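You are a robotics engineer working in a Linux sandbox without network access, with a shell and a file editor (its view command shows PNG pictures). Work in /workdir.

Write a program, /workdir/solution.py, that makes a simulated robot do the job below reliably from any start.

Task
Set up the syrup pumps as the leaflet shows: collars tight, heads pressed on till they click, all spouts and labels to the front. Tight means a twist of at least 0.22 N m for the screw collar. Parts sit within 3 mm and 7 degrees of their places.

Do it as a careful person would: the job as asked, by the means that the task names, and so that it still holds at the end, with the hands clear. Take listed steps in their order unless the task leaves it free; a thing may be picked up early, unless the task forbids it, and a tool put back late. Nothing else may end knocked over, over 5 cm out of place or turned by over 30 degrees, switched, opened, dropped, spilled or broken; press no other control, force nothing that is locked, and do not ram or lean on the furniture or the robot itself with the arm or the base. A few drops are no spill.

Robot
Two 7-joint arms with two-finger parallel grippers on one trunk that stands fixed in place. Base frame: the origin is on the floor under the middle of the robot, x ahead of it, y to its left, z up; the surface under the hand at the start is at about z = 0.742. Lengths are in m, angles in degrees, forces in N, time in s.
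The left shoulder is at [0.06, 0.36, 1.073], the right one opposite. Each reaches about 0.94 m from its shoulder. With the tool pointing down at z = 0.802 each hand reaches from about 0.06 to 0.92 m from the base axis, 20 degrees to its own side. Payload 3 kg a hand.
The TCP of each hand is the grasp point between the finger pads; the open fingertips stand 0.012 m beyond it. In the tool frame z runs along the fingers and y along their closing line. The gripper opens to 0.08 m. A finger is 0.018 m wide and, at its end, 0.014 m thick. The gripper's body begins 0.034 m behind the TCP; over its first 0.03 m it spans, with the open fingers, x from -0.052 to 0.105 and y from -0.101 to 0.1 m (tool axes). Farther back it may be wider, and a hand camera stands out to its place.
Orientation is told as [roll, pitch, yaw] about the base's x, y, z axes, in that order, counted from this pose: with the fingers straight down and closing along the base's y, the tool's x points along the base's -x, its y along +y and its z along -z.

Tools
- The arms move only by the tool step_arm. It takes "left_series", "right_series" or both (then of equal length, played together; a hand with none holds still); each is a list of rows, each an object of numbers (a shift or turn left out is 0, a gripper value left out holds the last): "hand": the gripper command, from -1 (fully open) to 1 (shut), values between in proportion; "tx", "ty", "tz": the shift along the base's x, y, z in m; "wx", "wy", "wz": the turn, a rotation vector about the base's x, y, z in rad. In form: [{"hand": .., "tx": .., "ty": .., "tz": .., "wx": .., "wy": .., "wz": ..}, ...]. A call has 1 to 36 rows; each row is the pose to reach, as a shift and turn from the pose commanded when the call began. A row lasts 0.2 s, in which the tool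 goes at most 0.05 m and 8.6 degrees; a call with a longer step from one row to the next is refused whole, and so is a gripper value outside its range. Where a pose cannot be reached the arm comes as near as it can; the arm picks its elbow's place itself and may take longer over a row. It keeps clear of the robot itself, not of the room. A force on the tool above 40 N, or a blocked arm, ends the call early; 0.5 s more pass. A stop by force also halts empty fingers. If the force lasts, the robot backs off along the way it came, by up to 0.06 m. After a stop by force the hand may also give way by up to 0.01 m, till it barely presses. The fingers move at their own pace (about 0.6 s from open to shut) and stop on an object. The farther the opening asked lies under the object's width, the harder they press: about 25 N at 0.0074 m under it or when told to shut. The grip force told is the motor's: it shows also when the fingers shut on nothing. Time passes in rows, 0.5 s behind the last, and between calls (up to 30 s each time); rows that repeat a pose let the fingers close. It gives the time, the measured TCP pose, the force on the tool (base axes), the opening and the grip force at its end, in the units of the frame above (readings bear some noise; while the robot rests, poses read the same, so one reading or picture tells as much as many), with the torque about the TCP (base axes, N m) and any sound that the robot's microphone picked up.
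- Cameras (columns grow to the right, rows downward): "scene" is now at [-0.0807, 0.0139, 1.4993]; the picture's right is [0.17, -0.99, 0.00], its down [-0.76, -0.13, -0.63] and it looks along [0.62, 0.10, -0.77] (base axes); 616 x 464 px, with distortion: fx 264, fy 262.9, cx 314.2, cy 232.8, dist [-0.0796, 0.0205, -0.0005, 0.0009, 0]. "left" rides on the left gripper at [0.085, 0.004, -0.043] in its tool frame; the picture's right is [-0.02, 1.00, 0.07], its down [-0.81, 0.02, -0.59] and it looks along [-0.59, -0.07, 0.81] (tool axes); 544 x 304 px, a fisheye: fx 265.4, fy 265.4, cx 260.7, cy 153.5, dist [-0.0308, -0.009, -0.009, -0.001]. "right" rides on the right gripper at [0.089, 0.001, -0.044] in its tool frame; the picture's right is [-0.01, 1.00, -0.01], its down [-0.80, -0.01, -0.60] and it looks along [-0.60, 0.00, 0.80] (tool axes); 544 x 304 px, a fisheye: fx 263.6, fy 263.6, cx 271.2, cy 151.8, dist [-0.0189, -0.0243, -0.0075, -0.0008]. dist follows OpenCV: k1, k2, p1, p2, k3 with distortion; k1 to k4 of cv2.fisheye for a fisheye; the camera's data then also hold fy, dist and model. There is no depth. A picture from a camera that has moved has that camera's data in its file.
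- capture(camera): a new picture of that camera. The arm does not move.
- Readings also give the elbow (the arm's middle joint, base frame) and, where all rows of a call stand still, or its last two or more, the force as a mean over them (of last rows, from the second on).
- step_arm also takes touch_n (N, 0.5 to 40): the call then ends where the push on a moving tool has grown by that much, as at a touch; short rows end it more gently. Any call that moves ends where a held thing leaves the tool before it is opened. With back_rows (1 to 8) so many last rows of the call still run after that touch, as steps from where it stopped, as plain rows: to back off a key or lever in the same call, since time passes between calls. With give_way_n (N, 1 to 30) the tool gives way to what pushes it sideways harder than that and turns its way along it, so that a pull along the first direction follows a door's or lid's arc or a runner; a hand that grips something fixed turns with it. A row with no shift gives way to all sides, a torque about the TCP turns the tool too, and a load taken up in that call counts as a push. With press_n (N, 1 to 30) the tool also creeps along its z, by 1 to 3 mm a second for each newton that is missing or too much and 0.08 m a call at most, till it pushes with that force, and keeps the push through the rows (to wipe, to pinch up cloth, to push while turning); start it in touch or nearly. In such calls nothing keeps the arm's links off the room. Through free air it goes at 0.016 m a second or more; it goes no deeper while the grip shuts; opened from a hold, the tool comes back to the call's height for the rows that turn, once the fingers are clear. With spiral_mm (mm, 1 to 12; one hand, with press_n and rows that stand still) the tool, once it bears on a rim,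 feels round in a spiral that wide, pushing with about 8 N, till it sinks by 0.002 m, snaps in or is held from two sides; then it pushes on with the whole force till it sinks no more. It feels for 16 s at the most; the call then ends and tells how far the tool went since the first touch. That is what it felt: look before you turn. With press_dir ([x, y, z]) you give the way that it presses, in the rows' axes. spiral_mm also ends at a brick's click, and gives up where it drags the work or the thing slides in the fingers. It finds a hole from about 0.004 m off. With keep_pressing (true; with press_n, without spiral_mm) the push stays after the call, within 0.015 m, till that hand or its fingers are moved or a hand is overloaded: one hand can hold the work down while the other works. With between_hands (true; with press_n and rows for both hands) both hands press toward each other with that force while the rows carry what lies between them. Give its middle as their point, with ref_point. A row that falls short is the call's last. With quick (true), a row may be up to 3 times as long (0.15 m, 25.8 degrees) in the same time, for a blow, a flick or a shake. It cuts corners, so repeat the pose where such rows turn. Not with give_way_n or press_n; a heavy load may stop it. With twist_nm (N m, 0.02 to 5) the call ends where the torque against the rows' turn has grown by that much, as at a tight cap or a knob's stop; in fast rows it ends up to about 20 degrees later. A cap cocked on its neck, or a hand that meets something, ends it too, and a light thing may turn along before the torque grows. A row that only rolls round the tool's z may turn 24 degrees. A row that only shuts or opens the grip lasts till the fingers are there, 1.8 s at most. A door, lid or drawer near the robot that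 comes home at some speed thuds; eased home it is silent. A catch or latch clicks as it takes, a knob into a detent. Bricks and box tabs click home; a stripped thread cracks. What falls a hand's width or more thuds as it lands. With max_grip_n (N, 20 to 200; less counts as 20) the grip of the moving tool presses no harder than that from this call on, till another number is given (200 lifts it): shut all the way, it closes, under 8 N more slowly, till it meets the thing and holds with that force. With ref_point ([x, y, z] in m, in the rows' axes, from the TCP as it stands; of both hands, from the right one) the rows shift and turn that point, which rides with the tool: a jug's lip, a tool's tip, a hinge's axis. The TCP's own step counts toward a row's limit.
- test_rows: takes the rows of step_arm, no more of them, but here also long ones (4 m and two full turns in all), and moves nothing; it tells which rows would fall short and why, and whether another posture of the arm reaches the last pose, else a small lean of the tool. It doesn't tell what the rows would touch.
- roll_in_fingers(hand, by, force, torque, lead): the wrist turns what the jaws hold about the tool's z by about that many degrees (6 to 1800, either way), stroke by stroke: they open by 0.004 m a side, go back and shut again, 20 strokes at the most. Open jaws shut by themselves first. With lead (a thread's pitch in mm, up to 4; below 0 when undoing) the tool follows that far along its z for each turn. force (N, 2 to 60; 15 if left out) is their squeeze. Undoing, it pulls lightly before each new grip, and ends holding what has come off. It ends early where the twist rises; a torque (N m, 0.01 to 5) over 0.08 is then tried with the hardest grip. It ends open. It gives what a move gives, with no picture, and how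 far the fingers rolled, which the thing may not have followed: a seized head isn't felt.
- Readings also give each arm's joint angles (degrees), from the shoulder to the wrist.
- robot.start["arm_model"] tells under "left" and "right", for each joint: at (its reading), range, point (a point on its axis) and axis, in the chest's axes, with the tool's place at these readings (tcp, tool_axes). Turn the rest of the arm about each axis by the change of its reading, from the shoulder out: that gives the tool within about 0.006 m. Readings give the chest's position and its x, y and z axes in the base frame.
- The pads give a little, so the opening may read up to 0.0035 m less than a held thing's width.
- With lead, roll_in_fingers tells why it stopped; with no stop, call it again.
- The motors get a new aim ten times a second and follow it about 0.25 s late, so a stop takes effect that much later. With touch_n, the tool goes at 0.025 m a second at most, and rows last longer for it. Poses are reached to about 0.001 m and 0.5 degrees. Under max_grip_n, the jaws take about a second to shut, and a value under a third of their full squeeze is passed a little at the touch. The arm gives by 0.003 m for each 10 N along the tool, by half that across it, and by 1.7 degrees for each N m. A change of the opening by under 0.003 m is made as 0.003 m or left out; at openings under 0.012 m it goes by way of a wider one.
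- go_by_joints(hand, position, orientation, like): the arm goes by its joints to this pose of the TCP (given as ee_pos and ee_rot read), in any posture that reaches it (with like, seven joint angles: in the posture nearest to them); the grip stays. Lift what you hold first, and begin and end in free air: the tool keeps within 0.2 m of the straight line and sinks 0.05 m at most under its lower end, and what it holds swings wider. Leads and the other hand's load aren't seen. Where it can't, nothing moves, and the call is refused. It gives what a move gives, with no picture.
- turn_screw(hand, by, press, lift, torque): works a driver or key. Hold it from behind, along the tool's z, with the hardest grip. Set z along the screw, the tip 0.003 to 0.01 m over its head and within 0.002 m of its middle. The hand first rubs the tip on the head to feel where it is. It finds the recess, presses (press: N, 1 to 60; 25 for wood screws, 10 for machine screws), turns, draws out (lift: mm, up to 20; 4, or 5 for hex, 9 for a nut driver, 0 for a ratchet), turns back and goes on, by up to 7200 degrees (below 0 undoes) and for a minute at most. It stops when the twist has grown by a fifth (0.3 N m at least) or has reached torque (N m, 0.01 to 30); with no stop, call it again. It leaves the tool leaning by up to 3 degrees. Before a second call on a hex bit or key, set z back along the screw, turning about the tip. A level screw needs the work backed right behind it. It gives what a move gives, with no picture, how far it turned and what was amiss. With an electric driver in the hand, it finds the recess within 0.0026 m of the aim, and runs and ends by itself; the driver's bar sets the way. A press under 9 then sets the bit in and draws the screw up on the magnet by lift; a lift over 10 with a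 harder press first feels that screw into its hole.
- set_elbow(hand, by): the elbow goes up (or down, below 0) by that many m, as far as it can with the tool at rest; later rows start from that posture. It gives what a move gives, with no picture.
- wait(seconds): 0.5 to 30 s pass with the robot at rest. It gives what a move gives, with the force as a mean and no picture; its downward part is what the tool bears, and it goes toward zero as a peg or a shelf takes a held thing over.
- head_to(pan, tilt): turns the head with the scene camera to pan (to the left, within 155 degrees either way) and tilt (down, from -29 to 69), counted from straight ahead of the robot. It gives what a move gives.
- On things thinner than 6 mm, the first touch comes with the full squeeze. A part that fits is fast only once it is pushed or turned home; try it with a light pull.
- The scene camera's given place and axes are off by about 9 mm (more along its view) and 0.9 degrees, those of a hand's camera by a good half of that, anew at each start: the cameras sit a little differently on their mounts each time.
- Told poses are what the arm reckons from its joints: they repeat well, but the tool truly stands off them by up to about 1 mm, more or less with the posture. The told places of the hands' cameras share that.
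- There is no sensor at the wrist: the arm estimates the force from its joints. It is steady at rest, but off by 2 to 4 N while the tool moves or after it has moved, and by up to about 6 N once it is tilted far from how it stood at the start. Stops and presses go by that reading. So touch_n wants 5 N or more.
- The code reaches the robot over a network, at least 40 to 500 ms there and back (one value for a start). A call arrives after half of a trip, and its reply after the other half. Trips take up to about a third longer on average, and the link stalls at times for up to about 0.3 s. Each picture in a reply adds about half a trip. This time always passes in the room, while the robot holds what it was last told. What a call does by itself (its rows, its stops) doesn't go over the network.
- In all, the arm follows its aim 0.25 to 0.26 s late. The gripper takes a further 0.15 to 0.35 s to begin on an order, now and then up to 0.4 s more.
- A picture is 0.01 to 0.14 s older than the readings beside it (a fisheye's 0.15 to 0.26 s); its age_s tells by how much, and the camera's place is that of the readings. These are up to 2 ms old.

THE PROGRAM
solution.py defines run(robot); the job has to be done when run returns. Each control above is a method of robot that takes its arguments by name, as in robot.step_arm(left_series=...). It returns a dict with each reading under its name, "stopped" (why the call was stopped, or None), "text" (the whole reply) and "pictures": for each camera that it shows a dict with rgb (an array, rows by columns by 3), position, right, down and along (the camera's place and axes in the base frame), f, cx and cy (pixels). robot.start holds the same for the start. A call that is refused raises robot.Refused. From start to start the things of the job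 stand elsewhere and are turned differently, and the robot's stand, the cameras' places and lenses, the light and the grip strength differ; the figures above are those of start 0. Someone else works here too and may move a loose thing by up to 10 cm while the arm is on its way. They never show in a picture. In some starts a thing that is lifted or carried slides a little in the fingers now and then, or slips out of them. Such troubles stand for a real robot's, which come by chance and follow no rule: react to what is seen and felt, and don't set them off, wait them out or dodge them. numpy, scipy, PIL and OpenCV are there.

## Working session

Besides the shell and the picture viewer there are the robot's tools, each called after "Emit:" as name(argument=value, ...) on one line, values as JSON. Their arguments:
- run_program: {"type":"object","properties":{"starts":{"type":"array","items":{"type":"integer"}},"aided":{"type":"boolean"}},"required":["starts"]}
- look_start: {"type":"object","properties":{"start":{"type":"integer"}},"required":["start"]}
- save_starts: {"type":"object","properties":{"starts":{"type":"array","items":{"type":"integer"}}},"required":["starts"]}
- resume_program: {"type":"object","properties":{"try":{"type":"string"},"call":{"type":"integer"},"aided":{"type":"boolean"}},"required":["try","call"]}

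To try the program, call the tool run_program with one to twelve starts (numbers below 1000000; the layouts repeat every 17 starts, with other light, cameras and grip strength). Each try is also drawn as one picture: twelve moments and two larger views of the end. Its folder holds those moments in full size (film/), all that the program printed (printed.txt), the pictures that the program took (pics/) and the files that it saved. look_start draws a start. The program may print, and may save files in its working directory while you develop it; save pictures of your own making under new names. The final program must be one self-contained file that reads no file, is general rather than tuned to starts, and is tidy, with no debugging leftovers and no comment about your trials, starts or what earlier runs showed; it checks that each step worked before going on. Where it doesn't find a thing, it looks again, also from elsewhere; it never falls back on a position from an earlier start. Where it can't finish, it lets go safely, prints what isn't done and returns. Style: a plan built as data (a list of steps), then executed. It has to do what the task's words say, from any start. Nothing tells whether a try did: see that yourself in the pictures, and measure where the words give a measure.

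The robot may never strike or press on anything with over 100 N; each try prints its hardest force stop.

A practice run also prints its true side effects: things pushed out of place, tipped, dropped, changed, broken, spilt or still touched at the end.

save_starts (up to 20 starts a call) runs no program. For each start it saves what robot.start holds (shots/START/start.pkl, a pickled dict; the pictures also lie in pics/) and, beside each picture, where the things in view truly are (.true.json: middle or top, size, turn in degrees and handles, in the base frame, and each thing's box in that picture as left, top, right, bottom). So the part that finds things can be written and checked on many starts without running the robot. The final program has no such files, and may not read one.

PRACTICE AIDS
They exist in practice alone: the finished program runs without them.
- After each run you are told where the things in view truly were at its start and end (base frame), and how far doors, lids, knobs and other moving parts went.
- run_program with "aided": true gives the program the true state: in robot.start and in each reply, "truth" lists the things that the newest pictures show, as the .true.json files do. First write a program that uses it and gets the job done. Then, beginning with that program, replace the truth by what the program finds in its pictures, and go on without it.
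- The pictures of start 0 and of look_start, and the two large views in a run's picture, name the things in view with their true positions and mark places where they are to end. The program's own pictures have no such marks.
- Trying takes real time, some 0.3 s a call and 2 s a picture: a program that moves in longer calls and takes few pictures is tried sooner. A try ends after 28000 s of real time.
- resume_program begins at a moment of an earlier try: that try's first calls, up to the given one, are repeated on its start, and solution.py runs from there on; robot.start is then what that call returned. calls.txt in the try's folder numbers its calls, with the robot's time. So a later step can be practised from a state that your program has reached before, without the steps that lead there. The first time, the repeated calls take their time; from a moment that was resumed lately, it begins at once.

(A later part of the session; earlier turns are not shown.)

```bash
cd /workdir && cat src/40_world.py
```

```text
# ---------------------------------------------------------------------------------------------- the work area

NOMINAL_TABLE, NOMINAL_SCALE = 0.742, 0.97
WORK_AREA = np.array([(0.2, -0.62), (1.02, 0.8)])

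# The things to find, with how many there are of each, in the order in which they are best told apart.
INVENTORY = {"bottle": 3, "stand": 1, "holder": 1, "board": 1, "trough": 1, "plate": 3, "stem": 3, "collar": 3,
             "head": 3}

# For each kind: the search grid (mm), the yaws to try, and the ways it can rest as (roll, pitch, mm above the table).
SEARCHES = {
    "rack foot": (8, range(-88, 92, 4), [(0, 0, 0)]),
    "leaflet foot": (8, range(-45, 48, 3), [(0, 0, 0)]),
    "stand": (8, range(-90, 90, 5), [(0, 0, 0)]),
    "holder": (5, range(-90, 90, 3), [(0, 0, 0)]),
    "board": (6, range(-90, 90, 5), [(0, 0, 0)]),
    "trough": (4, range(-90, 90, 3), [(0, 0, 0)]),
    "plate": (3, range(-90, 90, 10), [(0, 0, 5), (0, 90, 0), (0, 90, 15)]),
    "bottle": (6, range(0, 360, 10), [(0, 0, 0), (0, 90, 0)]),
    "stem": (4, range(0, 360, 6), [(0, 0, 6), (0, 83, 0), (0, 105, 0)]),
    "collar": (4, range(0, 180, 15), [(0, 0, 0), (0, 90, 0)]),
    "head": (3, range(0, 360, 5), [(0, 0, 0), (0, 0, 12), (0, 15, 0), (0, 15, 12), (0, -12, 12),
                                   (75, -7, 0), (-75, -7, 0), (180, 0, 0)]),
}

# The heights of the print on the front face and of a plain patch beside it (mm), and the turns that change nothing
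# but the print's place.
PRINTS = {"bottle": ((52, 80), (36, 44), [turn(Z, angle) for angle in (0, 90, 180, 270)]),
          "plate": ((21.5, 27.5), (31.5, 34.5), [pose(), turn(Z, 180), turn(X, 180), turn(Y, 180)])}

# The merits from which the rack and other things count as found in a search, and as confirmed by close views.
RACK_FOUND, FOUND, CONFIRMED = 0.38, 0.1, 0.22

# The share of a thing that has to show its colour.
LEAST_COLOUR = {"vivid": 0.08, "white": 0.18, "dark": 0.5, "wood": 0.0}


class World:
    """What is known of the table and the things on it."""

    def __init__(self):
        self.table, self.table_slack, self.scale = NOMINAL_TABLE, 10 * MM, NOMINAL_SCALE
        self.outline = self.bare = None
        self.known = []

    def bodies(self, *kinds, but=()):
        return [body for body in self.known if (not kinds or body.kind in kinds) and body not in but]

    def new_body(self, kind):
        return Body(kind, shape_of(kind), shift(self.table * Z), self.scale, COLOURS[kind])

    def resize(self, factor, rise):
        for body in self.known:
            body.scale *= factor
            body.pose = shift(((body.pose[2, 3] - self.table) * (factor - 1) + rise) * Z) @ body.pose
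        self.scale *= factor
        self.table += rise

    def cloud(self, but=()):
        """Points all over the known things."""
        return np.vstack([np.empty((0, 3))] + [body.to_base(body.shape.cloud) for body in self.bodies(but=but)])

    def distance_field(self, but=()):
        """A function that tells how far points are from the table and from the things near them."""
        tree = KDTree(self.cloud(but)[::3])
        return lambda points: np.minimum(tree.query(points, distance_upper_bound=0.08)[0], points[..., 2] - self.table)

    def headroom(self, points, but=()):
        """How far each point lies above the height at which it can pass over everything near it."""
        cell, corner, cloud = 0.01, np.array([-0.5, -1.2]), self.cloud(but)
        heights = np.full((240, 240), self.table + (0.125 if len(self.bodies("stem")) == 3 else 0.175))
        np.maximum.at(heights, tuple(((cloud[:, :2] - corner) / cell).astype(int).T), cloud[:, 2])
        cells = np.moveaxis(((points[..., :2] - corner) / cell).astype(int), -1, 0)
        return points[..., 2] - ndimage.maximum_filter(heights, 7)[tuple(cells)] - 0.02

    def resting(self, body, roll, pitch, height):
        """The body's pose when it rests this way over the base's origin."""
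        tipped = body.at(turn(Y, pitch) @ turn(X, roll))
        lowest = tipped.corners[:, 2].min()
        return shift((*-tipped.middle[:2], self.table + height * MM * body.scale - lowest)) @ tipped.pose

    def toppled(self, body):
        """The body once it has tipped onto the likeliest face on which it can lie on the table."""
        faces, down = body.shape.resting_faces, -body.pose[2, :3]
        tipped = body.turned(swing(faces[np.argmax(faces @ (*down, 10)), :3], down), body.shape.middle)
        return body.at(shift((self.table - tipped.corners[:, 2].min()) * Z) @ tipped.pose)

    def settle(self, body, views, others):
        """As fit, for a roughly found thing at rest. It stands level or lies flat unless it clearly does not."""
        def overlap(trial):
            points = trial.to_base(trial.shape.cloud) + 2.5 * MM * Z
            return -min(other.distance(points).min(initial=0) for other in others)

        if body.kind not in SEATS:
            return fit(body, views, others, LEVEL_SLACK, (20, 20, 14, *FAR))
        level = fit(body, views, others, LEVEL_SLACK, FAR[1:])
        tipped = body.at(body.pose)
        free = fit(tipped, views, others, FREE_SLACK, FAR[2:])
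        before, after = body.corners[:, 2], tipped.corners[:, 2]
        changed = np.abs(after - before).max() > (6 * MM if after.min() < before.min() - 2.5 * MM else 4 * MM)
        clearly = free > level + 0.08 and (changed or level < 0.25) and overlap(tipped) < overlap(body) + 3 * MM
        if body.on_a_face and not clearly:
            return level
        flat, merits = self.toppled(tipped), {tipped: free}
        if flat.matches(tipped, 8 * MM):
            merits[flat] = fit(flat, views, others, LEVEL_SLACK, FAR[3:])
        best = flat if merits.get(flat, -1) > 0.65 * free and overlap(flat) < 1.5 * MM else tipped
        body.pose = best.pose
        return merits[best]

    def find_table(self, views):
        """Notes the outline of the table top, and points in the midst of its bare stretches."""
        grid = np.stack(np.meshgrid(np.arange(0.1, 1.3, 0.01), np.arange(-0.8, 1.0, 0.01), [self.table]), -1)[:, :, 0]
        bare = ndimage.binary_opening(colour_volume(views, "table", [], grid) > 0.15, np.ones((5, 5)))
        patches = ndimage.label(bare)[0]
        large = (np.bincount(patches.ravel()) > 200)[patches] & bare
        if not large.any():
            raise Trouble("the table top is not in sight")
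        self.outline = ConvexHull(grid[large, :2]).equations
        self.bare = grid[ndimage.distance_transform_edt(large) > 3]

    def inside_table(self, points, front=True):
        """How far each point lies within the table's edges, with or without the edge that faces the robot."""
        edges = self.outline[front | (self.outline[:, 0] > -0.7)]
        return -(points[..., :2] @ edges[:, :2].T + edges[:, 2]).max(-1)

    def off_the_walls(self, tools):
        """At which of the poses the hand and the wrist keep away from whatever stands round the table."""
        return self.inside_table(tip_and_wrist(tools), front=False).min(0) > 0.05

    def free_places(self, body):
        """Poses in which the body can be put down with room round it: upright, or lying as it does."""
        cloud = self.cloud(but=[body])[::7]
        apart = np.linalg.norm(self.bare[:, None, :2] - cloud[:, :2], axis=2) - 0.06 * (cloud[:, 2] > self.table + 0.04)
        room = np.minimum(apart.min(1), self.inside_table(self.bare)) - body.shape.radius
        merit = np.minimum(room, 0.04) - 0.15 * np.linalg.norm(self.bare[:, :2] - (0.52, 0), axis=1)
        spots = []
        for point in self.bare[np.argsort(-merit)]:
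            if len(spots) < 5 and all(np.linalg.norm(point - spot) > 0.07 for spot in spots):
                spots.append(point)
        rests = [self.resting(body, *SEARCHES[body.kind][2][body.kind == "stem"][:2], 0)]
        if body.pose[2, 2] < 0.8:
            rests.append(shift(body.middle * (-1, -1, 0)) @ self.toppled(body).pose)
        return [shift(spot * (1, 1, 0)) @ turn(Z, yaw) @ rest
                for spot in spots for yaw in range(0, 360, 30) for rest in rests]

    def candidates(self, kind, views, count, region=WORK_AREA, but=()):
        """The places on the table where the colours suggest a thing of this kind."""
        body, (cell, yaws, rests) = self.new_body(kind), SEARCHES[kind]
        rests = [self.resting(body, *rest) for rest in rests]
        found = search(body, rests, yaws, views, self.bodies(but=but), region, cell * MM)
        chosen = []
        for trial in (body.at(place) for _, place in found):
            crowd = sum(gap_between(trial.pose, other.pose)[0] < 0.03 for other in chosen)
            if len(chosen) < count and crowd < min(len(rests), 4) and self.inside_table(trial.middle) > -0.01:
                chosen.append(trial)
        return with_look_alikes(chosen)

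    def leaning_places(self, kind, views, region, but=()):
        """The places where the views suggest a thing of this kind that need not rest flat."""
        others, corners = self.bodies(but=but), np.column_stack([region, self.table + np.array([-0.002, 0.2])])
        trials = with_look_alikes(tumbled(self.new_body(kind), views, others, *corners))
        for trial in trials:
            fit(trial, nearest_views(views, trial, others), others, 2 * FREE_SLACK, FAR)
            if kind in ("plate", "collar") and trial.pose[2, 2] < 0:
                trial.pose = trial.turned(turn(X, 180), trial.shape.middle).pose
        return [trial for trial in trials if trial.corners[:, 2].min() > self.table - 4 * MM]

    def stock_places(self, kind, views, but=()):
        """The places in the stem stand or the plate holder where a thing of this kind may be."""
        body = self.new_body(kind)
        if kind == "stem":
            return [body.at(stand.pose @ shift(np.array([0, y, STAND_FOOT]) * MM * self.scale))
                    for stand in self.bodies("stand") for y in (-STAND_PITCH, 0, STAND_PITCH)]
        places = [holder.pose @ shift(np.array([0, y, HOLDER_FOOT]) * MM * self.scale)
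                  for holder in self.bodies("holder") for y in range(-96, 97, 8)]
        if kind != "plate" or not places:
            return []
        scores = colour_contrast(body, places, views, self.bodies(but=but))
        return [body.at(places[i]) for i in np.flatnonzero(scores > 0.4 * scores.max())]

    def seat_pose(self, kind, base, bay):
        """Where a part belongs: upright on its base, and turned like the rack."""
        seat, rack = SEATS[kind], self.bodies("rack")[0]
        y = BAYS[bay] if base.kind == "rack" else 0.0
        point = base.to_base(np.array([seat.x, y, seat.z]) * MM)
        if base.kind == "stem":
            point[:2] = base.to_base(SEATS["head"].z * MM * Z)[:2]
        return pose(rack.pose[:3, :3], point)

    def seat_places(self, kind, but=()):
        """The seats into which a part of this kind may have fallen."""
        bases = self.bodies(SEATS[kind].base, but=but) if kind in SEATS else []
        return [self.new_body(kind).at(self.seat_pose(kind, base, bay))
                for base in bases for bay in range(3 if base.kind == "rack" else 1)]

    def best_of(self, trials, views, count=1, but=()):
        """Fits the trials to the views and returns the best ones that don't overlap anything."""
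        others, merits, chosen = self.bodies(but=but), {}, []
        for trial in trials:
            near = nearest_views(views, trial, others)
            edges = self.settle(trial, near, others) * (1 if trial.on_a_face else 0.85)
            merits[trial] = edges * np.sqrt(max(colour_contrast(trial, [trial.pose], near, others)[0], 0))
        for trial in sorted(trials, key=merits.get, reverse=True):
            inner = probe_points(trial, 6 * MM)[0]
            if (merits[trial] > max([FOUND] + [0.5 * merits[best] for best in chosen])
                    and all(np.mean(other.distance(inner) < -2 * MM) < 0.2 for other in others
                            if (trial.kind, other.kind) != ("stem", "bottle") or trial.pose[2, 2] < 0.9)
                    and all(np.mean(other.distance(inner) < 2 * MM) < 0.2 for other in chosen)):
                chosen.append(trial)
        return chosen[:count]

    def gather(self, kind, views):
        """Adds those things of this kind that are not known yet, as far as the views show them."""
        for attempt in range(INVENTORY[kind] + 1):
            missing = INVENTORY[kind] - len(self.bodies(kind))
            if missing:
                trials = self.candidates(kind, views, 6 + 4 * missing) if attempt else self.stock_places(kind, views)
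                self.known += self.best_of(trials, views, missing)

    def start_from(self, rack, views):
        """Calibrates from scratch on this guess of the rack's place; returns how well the views then agree."""
        self.table, self.scale, self.known = rack.pose[2, 3], rack.scale, [rack.at(rack.pose)]
        for view in views:
            view.wobble, view.mount.error = np.zeros(6), pose()
        calibrate(self, views, self.known, (20, 14, 10, 7, 5, 4, 3))
        return fit(self.known[0], views, [], STILL_SLACK, (3, 3))

    def find_rack(self, views):
        """Forgets all things and looks for the rack."""
        self.table, self.table_slack, self.scale, self.known = NOMINAL_TABLE, 10 * MM, NOMINAL_SCALE, []
        learn_table_tint(views, self.table)
        self.find_table(views)
        offsets = [shift(np.array([x, y, 0]) * MM) @ turn(Z, yaw)
                   for x in (-28, 0, 28) for y in (-28, 0, 28) for yaw in (-8, 8, 180)]
        guesses = [self.new_body("rack").at(foot.pose @ offset)
                   for foot in self.candidates("rack foot", views, 5) for offset in offsets]
        merits = {rack: self.start_from(rack, views) for rack in guesses}
        if not merits or self.start_from(max(merits, key=merits.get), views) < RACK_FOUND:
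            raise Trouble("the rack is not in sight")

    def find_leaflet(self, views):
        """Looks for the leaflet anew. It stands behind the rack and has a size of its own."""
        others = self.bodies(but=self.bodies("leaflet"))
        region = np.array([(self.bodies("rack")[0].pose[0, 3] + 0.05, -0.3), (1.15, 0.8)])
        trials = [replace(self.new_body("leaflet"), pose=foot.pose, scale=scale)
                  for foot in self.candidates("leaflet foot", views, 3, region, self.bodies("leaflet"))
                  for scale in np.arange(0.88, 1.14, 0.04)]
        merits = [fit(trial, nearest_views(views, trial, others), others, 4 * LEVEL_SLACK, (24, 24, 16, 16, 10, 8))
                  for trial in trials]
        if trials and max(merits) > 0.5:
            self.known = others + [trials[np.argmax(merits)]]

    def tint_of(self, body, views, but=()):
        points, others = probe_points(body, 6 * MM, 200)[0], self.bodies(but=[body, *but])
        logs = np.vstack([colour_logs(view.sample(view.image, view.project(points)[0]))[view.unhidden(points, others)]
                          - view.mount.table_tint for view in nearest_views(views, body, others)])
        strength = np.linalg.norm(logs[:, :2], axis=1)
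        return np.median(logs[strength >= np.percentile(strength, 40)], axis=0)

    def tell_flavours(self, three, views):
        for body in three:
            body.tint = self.tint_of(body, views)
        for body, flavour in zip(three, flavours_of([body.tint for body in three])):
            body.flavour = flavour

    def find_again(self, part, views, radius):
        """Looks for the part round its last place, and for whatever else is gone there; returns if it is found."""
        region = np.clip([part.middle[:2] - radius, part.middle[:2] + radius], *WORK_AREA)

        def within(body):
            return np.all(body.middle[:2] == np.clip(body.middle[:2], *region))

        gone = [body for body in filter(within, self.bodies(*INVENTORY, but=[part]))
                if not body.fast and seems_gone(body, views, self.bodies(but=[body]), bare=0.15)]
        queue, found = sorted([part, *gone], key=lambda body: body.kind in SEATS), {}
        while queue:
            body, kind = queue[0], queue[0].kind
            trials = list(filter(within, [body.at(body.pose), *self.seat_places(kind, queue)]))
            trials += self.stock_places(kind, views, queue) + self.candidates(kind, views, 12, region, queue)
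            count = sum(other.kind == kind for other in queue)
            best = self.best_of(trials, views, count, queue)
            trials = [new for new in self.leaning_places(kind, views, region, queue) if not any(map(new.matches, best))]
            found[body] = self.best_of(best + trials, views, count, queue)
            if body.tint is not None:
                found[body].sort(key=lambda trial: np.linalg.norm(self.tint_of(trial, views, queue) - body.tint))
            if found[body]:
                body.pose, body.lost = found[body][0].pose, False
            queue.pop(0).steady = False
        return bool(found[part])

    def open_points(self, body):
        """Points on the body that no other thing encloses."""
        points = body.to_base(body.shape.cloud[::len(body.shape.cloud) // 60])
        free = np.min([other.distance(points) for other in self.bodies(but=[body])], axis=0) > 0
        return points[free] if free.sum() > 3 else points

    def confirm(self, body, views):
        """Whether the views show the body where it is thought to be; if so, they refine its pose a little."""
        others, still, moved = self.bodies(but=[body]), body.at(body.pose), body.at(body.pose)
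        least, bare = (CONFIRMED, 0.015) if len(views) > 1 else (CONFIRMED / 2, 0.12)
        merit = fit(still, views, others, STILL_SLACK, NEAR)
        if merit < least or seems_gone(still, views, others, bare):
            return False
        if self.settle(moved, views, others) > merit + 0.15 and not still.matches(moved, 7 * MM):
            return False
        body.pose = still.pose
        return True

    def remeasure(self, body, views):
        """Fits a body that may have moved or tipped by a little; returns whether the views show it."""
        def shown(merit):
            return merit > CONFIRMED and not seems_gone(seen, views, others, bare=0.015)

        others, seen = self.bodies(but=[body]), body.at(body.pose)
        body.steady = shown(self.settle(seen, views, others))
        if not body.steady:
            seen.pose = body.pose
            body.steady = shown(fit(seen, views, others, FREE_SLACK, (24, 20, *FAR)) - (0 if body.fast else 0.15))
        if body.steady:
            body.pose = seen.pose
        return body.steady


def seems_gone(body, views, others, bare):
    """Whether the views show too little of the body's colour in its place, or more than this share of bare table."""
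    points = probe_points(body, 6 * MM, 400)[0]
    sights = [(view, view.project(points)[0], view.unhidden(points, others)) for view in views]
    own, table = (np.concatenate([view.sample(view.colours[colour], pixels)[seen] for view, pixels, seen in sights])
                  for colour in (body.colour, "table"))
    return own.sum() < LEAST_COLOUR[body.colour] * (len(own) - 30) or table.sum() > bare * max(len(table), 200)


def faces_of(body):
    """The body turned in each way that changes nothing but the place of its print."""
    return [body.turned(rotation, body.shape.middle) for rotation in PRINTS[body.kind][2]]


def print_patches(body):
    """Grids of points on the body's print, and on a plain patch of the same face."""
    grids = [np.meshgrid(body.shape.low[0] / MM, np.linspace(-17, 17, 68), np.linspace(*heights, 6))
             for heights in PRINTS[body.kind][:2]]
    return body.to_base(np.moveaxis(grids, 1, -1)[:, :, 0] * MM)


def label_score(view, colours, seen):
    """A label is paler than the bottle beside it."""
    vivid = np.linalg.norm((colour_logs(colours) - view.mount.table_tint)[..., :2] - 0.1, axis=-1)
    printed, plain = np.average(vivid, (1, 2), seen)
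    return rises(printed / plain, 1, 0.5)


def lettering_score(colours):
    """Letters show as stripes along their line."""
    line = np.log(colours[0, ..., 2] + 20).mean(1)
    fine, coarse = (ndimage.gaussian_filter1d(line, blur, mode="nearest") for blur in (1.5, 6))
    return rises(np.std(fine - coarse), 0.015, 0.042)


def print_score(body, views, others):
    """How surely the print is where the model has it (0 to 1); unseen, it is less likely to be upside down."""
    points, weight = print_patches(body), 0.2
    total = weight * (0.5 if body.pose[2, 2] > -0.5 else 0.3)
    for view in views:
        sight = view.eye - points[0].mean((0, 1))
        clarity = (-unit(sight) @ body.pose[:3, 0] - 0.38) / np.linalg.norm(sight)
        if clarity > 0:
            seen = view.unhidden(points.reshape(-1, 3), others, 1.5 * MM).reshape(points.shape[:-1])
            if seen.mean((1, 2)).min() > (0.9 if body.kind == "plate" else 0.6):
                colours = view.sample(view.image, view.project(points)[0])
                score = lettering_score(colours) if body.kind == "plate" else label_score(view, colours, seen)
                total, weight = total + clarity * score, weight + clarity
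    return total / weight


def flavours_of(tints):
    """Berry is the reddest of three tints, and honey the yellower and brighter of the other two."""
    berry = np.argmax(np.dot(tints, (1, -1, 0)))
    maple, honey = (i for i in np.argsort(np.dot(tints, (-2, 1, 1.5))) if i != berry)
    names = {berry: "berry", maple: "maple", honey: "honey"}
    return [names[i] for i in range(3)]


def leaflet_panel(leaflet, rows=60, columns=120):
    """A grid of points over the leaflet's last panel, which shows the station from above."""
    across, up = np.meshgrid(np.linspace(-8, -198, columns), np.linspace(0.32, 0.01, rows))
    return leaflet.to_base(np.stack([144 * up, across, 265 * up], -1) * MM)


def read_leaflet(leaflet, view):
    """The flavours from left to right, or None if the drawing does not show clearly."""
    logs = colour_logs(view.sample(view.image, view.project(leaflet_panel(leaflet))[0]))
    logs -= np.median(logs[logs[..., 2] > np.percentile(logs[..., 2], 70)], axis=0)
    ink = ndimage.binary_opening(logs[..., 2] < -0.2, np.ones((5, 5)))
    rows, columns = np.flatnonzero(ink.mean(1) > 0.3), np.flatnonzero(ink.mean(0) > 0.4)
    if not (35 < len(rows) < 56 and 62 < len(columns) < 88):
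        return None
    bottles = logs[rows[len(rows) // 12:len(rows) * 5 // 12]][:, columns[5:-5]]
    tints = []
    for bottle in np.array_split(bottles, 3, axis=1):
        strength = np.linalg.norm(bottle[..., :2], axis=-1) * np.exp(bottle[..., 2])
        tints.append(bottle[strength >= np.percentile(strength, 80)].mean(0))
    return flavours_of(tints) if np.linalg.norm(np.array(tints)[:, :2], axis=1).min() > 0.12 else None
```

```bash
cd /workdir && cat src/60_rig.py src/80_plan.py
```

```text
# ---------------------------------------------------------------------------------------------- moving and looking

# Views as (how far to the arm's own side the target lies, distance, yaw, lean): of the table, and round the rack.
OVERVIEWS = ((0.08, 0.44, 20, 15), (0.33, 0.42, 0, 5))
RACK_VIEWS = ((0, 0.29, -30, 12), (0, 0.25, 75, 22), (0, 0.31, 155, 18), (0.29, 0.40, 165, 18), (0.29, 0.36, 80, 28))
LONGEST_HOP = 0.45
TABLE_MIDDLE = (0.57, 0.07, NOMINAL_TABLE)
REBOUND = 0.8 * MM      # how far the tool rests above a surface after it has touched it


class Rig:
    """Both arms: moves them over the things, one at a time, and looks with their cameras."""

    def __init__(self, robot):
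        self.link = Link(robot)
        self.world = World()
        self.arms = [Arm(self.link, side) for side in SIDES]
        self.planner = Planner(self.world, self.arms)
        for arm, partner in zip(self.arms, reversed(self.arms)):
            arm.partner = partner

    def park(self, but=None):
        for arm in self.arms:
            if arm is not but and gap_between(arm.pose, arm.home)[0] > 0.02:
                self.travel(arm, arm.home, alone=False)

    def leeway(self, arm, tools, postures=None):
        """How far the arm and its load are above everything else at each of the poses."""
        balls = arm.kinematics.links(arm.kinematics.solve(tools)[0] if postures is None else postures)
        points = [gripper_cloud(tools), *(balls + corner for corner in lathe((0.03, -LINK_RADIUS), sides=4))]
        if arm.load is not None:
            points.append([arm.load.at(tool @ inverse(arm.grip.tool)).to_base(arm.load.shape.cloud[::5])
                           for tool in tools])
        return self.world.headroom(np.concatenate(points, axis=1), but=[arm.load]).min(1)

    def skyway(self, arm, target):
        """Poses from above the tool to above the target that pass over everything.

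        They are as level and as straight as the reach allows; else they slope, or bend toward the shoulder."""
        straight, options = np.array([arm.pose, *arm.route(target, TRAVEL_SPEED)]), []
        for bend, slope in itertools.product((0, 2, 4), (0, 0.01, 0.025, 0.06)):
            way = np.pad(straight, ((bend, bend), (0, 0), (0, 0)), "edge")
            index, inward = np.arange(len(way))[:, None], (arm.shoulder - way[:, :3, 3]) * (1, 1, 0)
            far = rises(np.linalg.norm(inward, axis=1, keepdims=True), 0.4, 0.65)
            way[:, :3, 3] += 0.04 * np.minimum(index, index[::-1]).clip(0, bend) * far * unit(inward)
            needed = way[:, 2, 3] - self.leeway(arm, way)
            way[:, 2, 3] = np.maximum(way[:, 2, 3], (needed - slope * np.abs(index - index.T)).max(1))
            beyond = arm.kinematics.solve(way)[1] <= 0
            if not beyond.any():
                return way
            options.append((beyond.mean() + (beyond * way[:, 2, 3])[[0, -1]].sum() * 100, way))
        return min(options, key=lambda option: option[0])[1]

    def cross(self, arm, target, alone=True):
        """Goes up, and across to above the target in as few hops as stay above everything."""
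        if alone:
            self.park(but=arm)
        way, here = self.skyway(arm, target), 0
        postures, spare = arm.kinematics.solve(way)

        def hop_to(i):
            sweep = np.linspace(arm.joints, postures[i], 24)
            return (spare[i] > 0 and gap_between(arm.pose, way[i])[0] < LONGEST_HOP
                    and self.leeway(arm, arm.kinematics.tools(sweep), sweep).min() > -0.01
                    and arm.hop(way[i], postures[i]))

        arm.move(way[0])
        while here < len(way) - 1:
            here = next(filter(hop_to, range(len(way) - 1, here, -1)), here + 1)
            if not arm.is_at(way[here]):
                arm.move(way[here], TRAVEL_SPEED)

    def descend(self, arm, target):
        """Goes down to the target, slowly once it is among the things."""
        among_things = max(-self.leeway(arm, [target])[0], 0)
        if arm.pose[2, 3] > target[2, 3] + among_things + 0.02:
            arm.move(shift(among_things * Z) @ target, TRAVEL_SPEED / 2)
        if arm.pose[2, 3] > target[2, 3] + 2 * MM:
            arm.creep(target)

    def travel(self, arm, target, opening=None, alone=True):
        self.cross(arm, target, alone)
        if opening is not None and abs(opening - arm.opening) > 2 * MM:
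            arm.set_opening(opening)
        self.descend(arm, target)

    def tour(self, centre, stops):
        """Pictures by both hands from the stops round the centre pose, drawn in where they are out of reach."""
        views = []
        for arm, (aside, distance, yaw, lean) in itertools.product(self.arms, stops):
            target = apply(centre, (0, arm.outward * aside, 0.01))
            tool = arm.viewpoint(target, distance, -arm.outward * yaw, lean)
            tools = [shift(unit((arm.shoulder - target) * (1, 1, 0)) * back) @ tool for back in np.arange(0, 0.3, 0.02)]
            free = self.world.headroom(gripper_cloud(tools)).min(1) > -0.03
            for index in np.flatnonzero(free & (arm.spare(tools) > 8))[:1]:
                self.travel(arm, tools[index], FULL_OPENING)
                views.append(arm.picture())
        return views

    def look(self, points, earlier=(), but=(), facing=None):
        """A close, clear picture of the points from another side than the earlier ones, or from where they face."""
        middle, others = points.mean(0), self.world.bodies(but=but)
        nearest = max(0.17, 2.3 * np.linalg.norm(points - middle, axis=1).max())
        sample = points[::len(points) // 16 + 1]
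        options = []
        for arm in self.arms:
            tools = np.array([[arm.viewpoint(middle, nearest + more, yaw, lean) for more in np.arange(0, 0.25, 0.025)]
                              for yaw in range(0, 360, 20) for lean in (-16, 0, 16)])
            free = self.world.headroom(gripper_cloud(tools)[..., ::4, :]).min(-1) > 0
            free &= self.world.off_the_walls(tools)
            free[free] = arm.spare(tools[free]) > 12
            for tool in (row[usable.argmax()] for row, usable in zip(tools, free) if usable.any()):
                eye = (tool @ arm.camera)[:3, 3]
                seen = np.mean(np.min([body.entry(eye, sample) for body in others], axis=0) > 0.98)
                news = min([rises(angle_between(eye - middle, view.eye - middle), 0, 55) for view in earlier] + [1])
                spread = np.linalg.svd(np.cross(points - middle, unit(eye - middle)), compute_uv=False)[1] / len(points)
                square = np.sqrt(spread) if facing is None else unit(eye - middle) @ facing - 0.3
                effort = np.dot(gap_between(arm.pose, tool), (1, 0.001)) + 5 * self.planner.troubles_at(tool, 0.07)
                options.append(((seen + 0.02) * news * square / np.linalg.norm(eye - middle) / (1 + effort), arm, tool))
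        if not options:
            raise Trouble("no hand gets a view of the place")
        _, arm, tool = max(options, key=lambda option: option[0])
        with self.planner.trying(tool):
            self.travel(arm, tool, FULL_OPENING)
        return arm.picture()

    def looks(self, points, count, but=(), earlier=()):
        """The earlier views and so many more."""
        views = list(earlier)
        for _ in range(count):
            views.append(self.look(points, views, but))
        return views

    def find_rack(self, aside):
        """Finds the rack and the leaflet from high up, then calibrates the cameras on it; returns the pictures."""
        world, views = self.world, self.tour(shift(np.add(TABLE_MIDDLE, aside)), OVERVIEWS)
        world.find_rack(views)
        world.find_leaflet(views)
        rack = world.bodies("rack")[0]
        for arm in self.arms:
            arm.home = arm.parking_place(np.clip(0.5 - abs(rack.middle - arm.shoulder)[1], 0, 0.2))
        views += self.tour(rack.pose, RACK_VIEWS)
        calibrate(world, views, [rack], (12, 8, 6, 4, 3))
        for arm in self.arms:
            arm.mount.known = True
        calibrate(world, views, [rack], (3, 3, 2, 2))
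        if fit(rack.at(rack.pose), views, [], STILL_SLACK, (3, 3)) < RACK_FOUND:
            raise Trouble("the rack is not where it seemed to be")
        return views

    def touch_rack(self):
        """Finds the table's height by touching the floor of the rack's tray with the fingertips."""
        world, rack = self.world, self.world.bodies("rack")[0]
        spots = [rack.at(rack.pose @ shift(np.array([TRAY_X, y, FLOOR]) * MM * rack.scale)).pose for y in (-40, 0, 40)]
        tools = [shift(FINGERTIP * MM * Z) @ spot @ turn(Z, yaw) @ DOWN for spot in spots for yaw in (0, 180)]
        rooms = [clearance(shift(-5 * MM * Z) @ tool, 0, world.cloud(but=[rack])) for tool in tools]
        options = [(min(spare / 30, 1) + 50 * room, arm, tool)
                   for arm in self.arms for spare, room, tool in zip(arm.spare(tools), rooms, tools)]
        _, arm, tool = max(options, key=lambda option: option[0])
        self.travel(arm, shift(15 * MM * Z) @ tool, opening=0)
        if not arm.feel(shift(-15 * MM * Z) @ tool):
            raise Trouble("the rack's floor was not felt")
        world.resize(1, arm.pose[2, 3] - tool[2, 3] - REBOUND)
        world.table_slack = 0.001 * MM
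        arm.move(shift(30 * MM * Z) @ tool)

    def take_stock(self, views, kinds):
        """Finds the things of these kinds that are not known yet, looking from more places while a part is missing."""
        world, rack = self.world, self.world.bodies("rack")[0]
        for aside in (None, -0.1, 0.1):
            if aside:
                views = views + self.tour(rack.pose @ shift(aside * X), RACK_VIEWS[2:] + OVERVIEWS)
            for kind in kinds if views else ():
                world.gather(kind, views)
            if all(len(world.bodies(kind)) == INVENTORY[kind] for kind in kinds if kind in GRIPS):
                break
        for three in map(world.bodies, PRINTS):
            if len(three) == 3 and not three[0].flavour:
                world.tell_flavours(three, views)

    def survey(self, aside):
        """Finds everything on the table, beginning with views that lie this far aside from its middle."""
        world, views = self.world, self.find_rack(aside)
        for tall in ("bottle", "stand"):
            world.gather(tall, views)
        self.touch_rack()
        calibrate(world, views, world.bodies("rack"), (8, 6, 4, 3, 3, 2, 2, 2))
        world.find_leaflet(views)
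        world.known = world.bodies("rack", "leaflet")
        world.find_table(views)
        self.take_stock(views, INVENTORY)

    def read_order(self):
        """The flavours from left to right as the leaflet shows them."""
        world, rack, views = self.world, self.world.bodies("rack")[0], []
        for _ in range(5):
            leaflets = world.bodies("leaflet")
            if leaflets:
                panel = leaflet_panel(leaflets[0], 5, 7).reshape(-1, 3)
                views.append(self.look(panel, views, leaflets, apply(pose(leaflets[0].pose[:3, :3]), (-0.88, 0, 0.48))))
                order = read_leaflet(leaflets[0], views[-1])
                if order:
                    return order
            views.append(self.look(rack.to_base(box((200, 330), (0, 400), (0, 150)) * MM), views, leaflets, -X))
            world.find_leaflet(views)
        raise Trouble("the leaflet can't be read")

    def search_for(self, part, views, radius):
        """Looks for a lost part within the radius of its last place, and then closely where it seems to be."""
        world = self.world
        if radius < 0.2:
            round_it = lathe((radius, 0.02), (radius / 2, 0.02), sides=8) + (*part.middle[:2], world.table)
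            views = views + self.looks(round_it, 5, but=[part])
        else:
            views = self.tour(world.bodies("rack")[0].pose @ shift((0.1 - radius / 4) * X), RACK_VIEWS + OVERVIEWS)
        if world.find_again(part, views, radius):
            world.find_again(part, views + self.looks(world.open_points(part), 3, but=[part]), 0.05 + part.shape.radius)

    def locate(self, part):
        """Measures the part where it was last seen, or else searches in ever wider rounds; returns close views."""
        world, views = self.world, []
        for radius in (0.13, 0.3, 0.8, None):
            if not part.lost:
                views = self.looks(world.open_points(part), 2, but=[part])
                if part.steady and world.confirm(part, views):
                    return views
                views = self.looks(world.open_points(part), 2, but=[part], earlier=views)
                if world.remeasure(part, views):
                    return views
            if radius and not part.fast:
                self.search_for(part, views, radius)
        raise Impasse(f"the {part.kind} is not to be found")

    def find_print(self, part, views):
        """Turns the model's front to the part's label or lettering, looking at face after face till that is clear."""
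        faces, others = faces_of(part), self.world.bodies(but=[part])
        unvisited = [face for face in faces if face.pose[2, 0] < 0.5]
        while True:
            scores = {face: print_score(face, views, others) for face in faces}
            best, second = sorted(faces, key=lambda face: -scores[face])[:2]
            if scores[best] > scores[second] + 0.3 or not unvisited:
                part.pose = best.pose
                return
            face = max(unvisited, key=scores.get)
            unvisited.remove(face)
            views = views + [self.look(print_patches(face)[0].reshape(-1, 3), (), [part], -face.pose[:3, 0])]


# ---------------------------------------------------------------------------------------------- the plan

ATTEMPTS = 14
PUMP = ("bottle", "stem", "collar", "head")


@dataclass(frozen=True)
class Step:
    action: str         # the Job method that does it
    kind: str
    bay: int = 1        # counted from the left
    flavour: str = None

    def __str__(self):
        return f"{self.action} the {self.flavour + ' ' if self.flavour else ''}{self.kind} (bay {self.bay + 1})"

    def builds_on(self, earlier):
        return self.bay == earlier.bay and (self.kind == earlier.kind or {self.kind, earlier.kind} <= set(PUMP))


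def make_plan(order):
    """The leaflet's steps, for the flavours in this order from left to right."""
    plan = [Step("seat", "trough")]
    plan += [Step("seat", kind, bay, flavour) for kind in ("plate", "bottle") for bay, flavour in enumerate(order)]
    plan += [Step("seat", "stem", bay) for bay in range(3)]
    plan += [Step(action, "collar", bay) for bay in range(3) for action in ("seat", "tighten")]
    plan += [Step(action, "head", bay) for action in ("seat", "press") for bay in range(3)]
    plan += [replace(step, action="check") for step in plan if step.action == "seat" and step.kind not in PUMP[1:3]]
    return plan


class Job:
    """Carries out the steps of a plan, each with its check and its retries."""

    def __init__(self, rig):
        self.rig, self.world, self.hands = rig, rig.world, Hands(rig)
        self.chosen = {}

    def prepare(self):
        """Surveys the table and reads the leaflet, from other places if that fails; returns the plan."""
        for aside in ((0, 0, 0), (0.06, 0.08, 0), (-0.06, -0.08, 0), (-0.06, 0.08, 0.03)):
            try:
                self.rig.survey(aside)
                return make_plan(self.rig.read_order())
            except Trouble as trouble:
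                print(f"survey: {trouble}")
        raise Impasse("The table could not be surveyed.")

    def part(self, kind, bay, flavour=None):
        """The part that is meant for this bay; of parts that are alike, the one nearest to the robot goes first."""
        if kind == "rack":
            return self.world.bodies("rack")[0]
        if (kind, bay) not in self.chosen:
            self.rig.take_stock([], [kind])
            free = [body for body in self.world.bodies(kind, but=self.chosen.values()) if body.flavour == flavour]
            if not free:
                raise Impasse(f"no {kind} was found for bay {bay + 1}")
            self.chosen[kind, bay] = min(free, key=lambda body: body.middle[0])
        return self.chosen[kind, bay]

    def goal(self, step):
        """Where the step's part belongs, after a fresh look at its base if that may have moved."""
        base = self.part(SEATS[step.kind].base, step.bay)
        if not base.steady:
            self.rig.locate(base)
        return self.world.seat_pose(step.kind, base, step.bay)

    def seat(self, step):
        """Whether the part is seen in its seat or has clicked there; else it is worked on, and looked at again."""
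        part = self.part(step.kind, step.bay, step.flavour)
        goal, views = self.goal(step), self.rig.locate(part)
        if part.kind in PRINTS:
            self.rig.find_print(part, views)
        if self.hands.sits(part, goal):
            return True
        if not part.fast:
            self.hands.bring(part, goal)
            return part.fast
        if part.kind != "head":
            raise Impasse(f"the {part.kind} is fast, but not in its place")
        self.hands.turn_spout(part, goal)
        self.hands.press(part, goal)
        part.pose, part.steady = goal, False
        return False

    def check(self, step):
        """Sees that later steps have left the part in its seat, or else seats it again."""
        self.part(step.kind, step.bay, step.flavour).steady = False
        return self.seat(step)

    def tighten(self, step):
        bottle, stem, collar = (self.part(kind, step.bay) for kind in ("bottle", "stem", "collar"))
        if not (collar.steady or self.seat(step)):
            return False
        bottle.fast = True
        self.hands.tighten(collar, stem)
        stem.steady = False
        views = self.rig.locate(stem)
        for part in (bottle, collar):
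            self.world.remeasure(part, views)
        return True

    def press(self, step):
        head = self.part("head", step.bay)
        if not (head.fast or head.steady or self.seat(step)):
            return False
        self.hands.press(head, self.goal(step))
        return True

    def recover(self, step):
        """Frees the hands, and trusts no place that the step may have changed."""
        for kind in (step.kind, SEATS[step.kind].base):
            if (kind, step.bay) in self.chosen:
                self.chosen[kind, step.bay].steady = False
        self.free_hands()

    def free_hands(self):
        for arm in self.rig.arms:
            with suppress(Trouble):
                if arm.load is not None:
                    self.hands.put_down(arm)
                else:
                    arm.set_opening(min(arm.opening + 8 * MM, FULL_OPENING))

    def carry_out(self, step):
        """Whether the step got done. It is given up at the second impasse."""
        impasses = 0
        for _ in range(ATTEMPTS):
            try:
                if getattr(self, step.action)(step):
                    return True
            except Trouble as trouble:
                print(f"{step}: {trouble}")
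                self.recover(step)
                impasses += isinstance(trouble, Impasse)
                if impasses == 2:
                    break
        return False

    def execute(self, plan):
        """Does the steps in their order and strikes them off the plan.

        A step that fails is put off, with those that build on it: first till the other parts of its kind are out
        of the way, then till the end."""
        rounds = [list(steps) for _, steps in itertools.groupby(plan, key=lambda step: step.kind)]
        for step in [step for steps in rounds for step in 2 * steps] + plan:
            if step in plan and not any(map(step.builds_on, plan[:plan.index(step)])) and self.carry_out(step):
                plan.remove(step)


def run(robot):
    rig = Rig(robot)
    job = Job(rig)
    undone = ["the whole job"]
    try:
        undone = job.prepare()
        job.execute(undone)
    except Trouble as trouble:
        print(trouble)
    finally:
        job.free_hands()
        with suppress(Trouble):
            rig.park()
        print("Not done: " + "; ".join(map(str, undone)) if undone else "All steps are done.")
```

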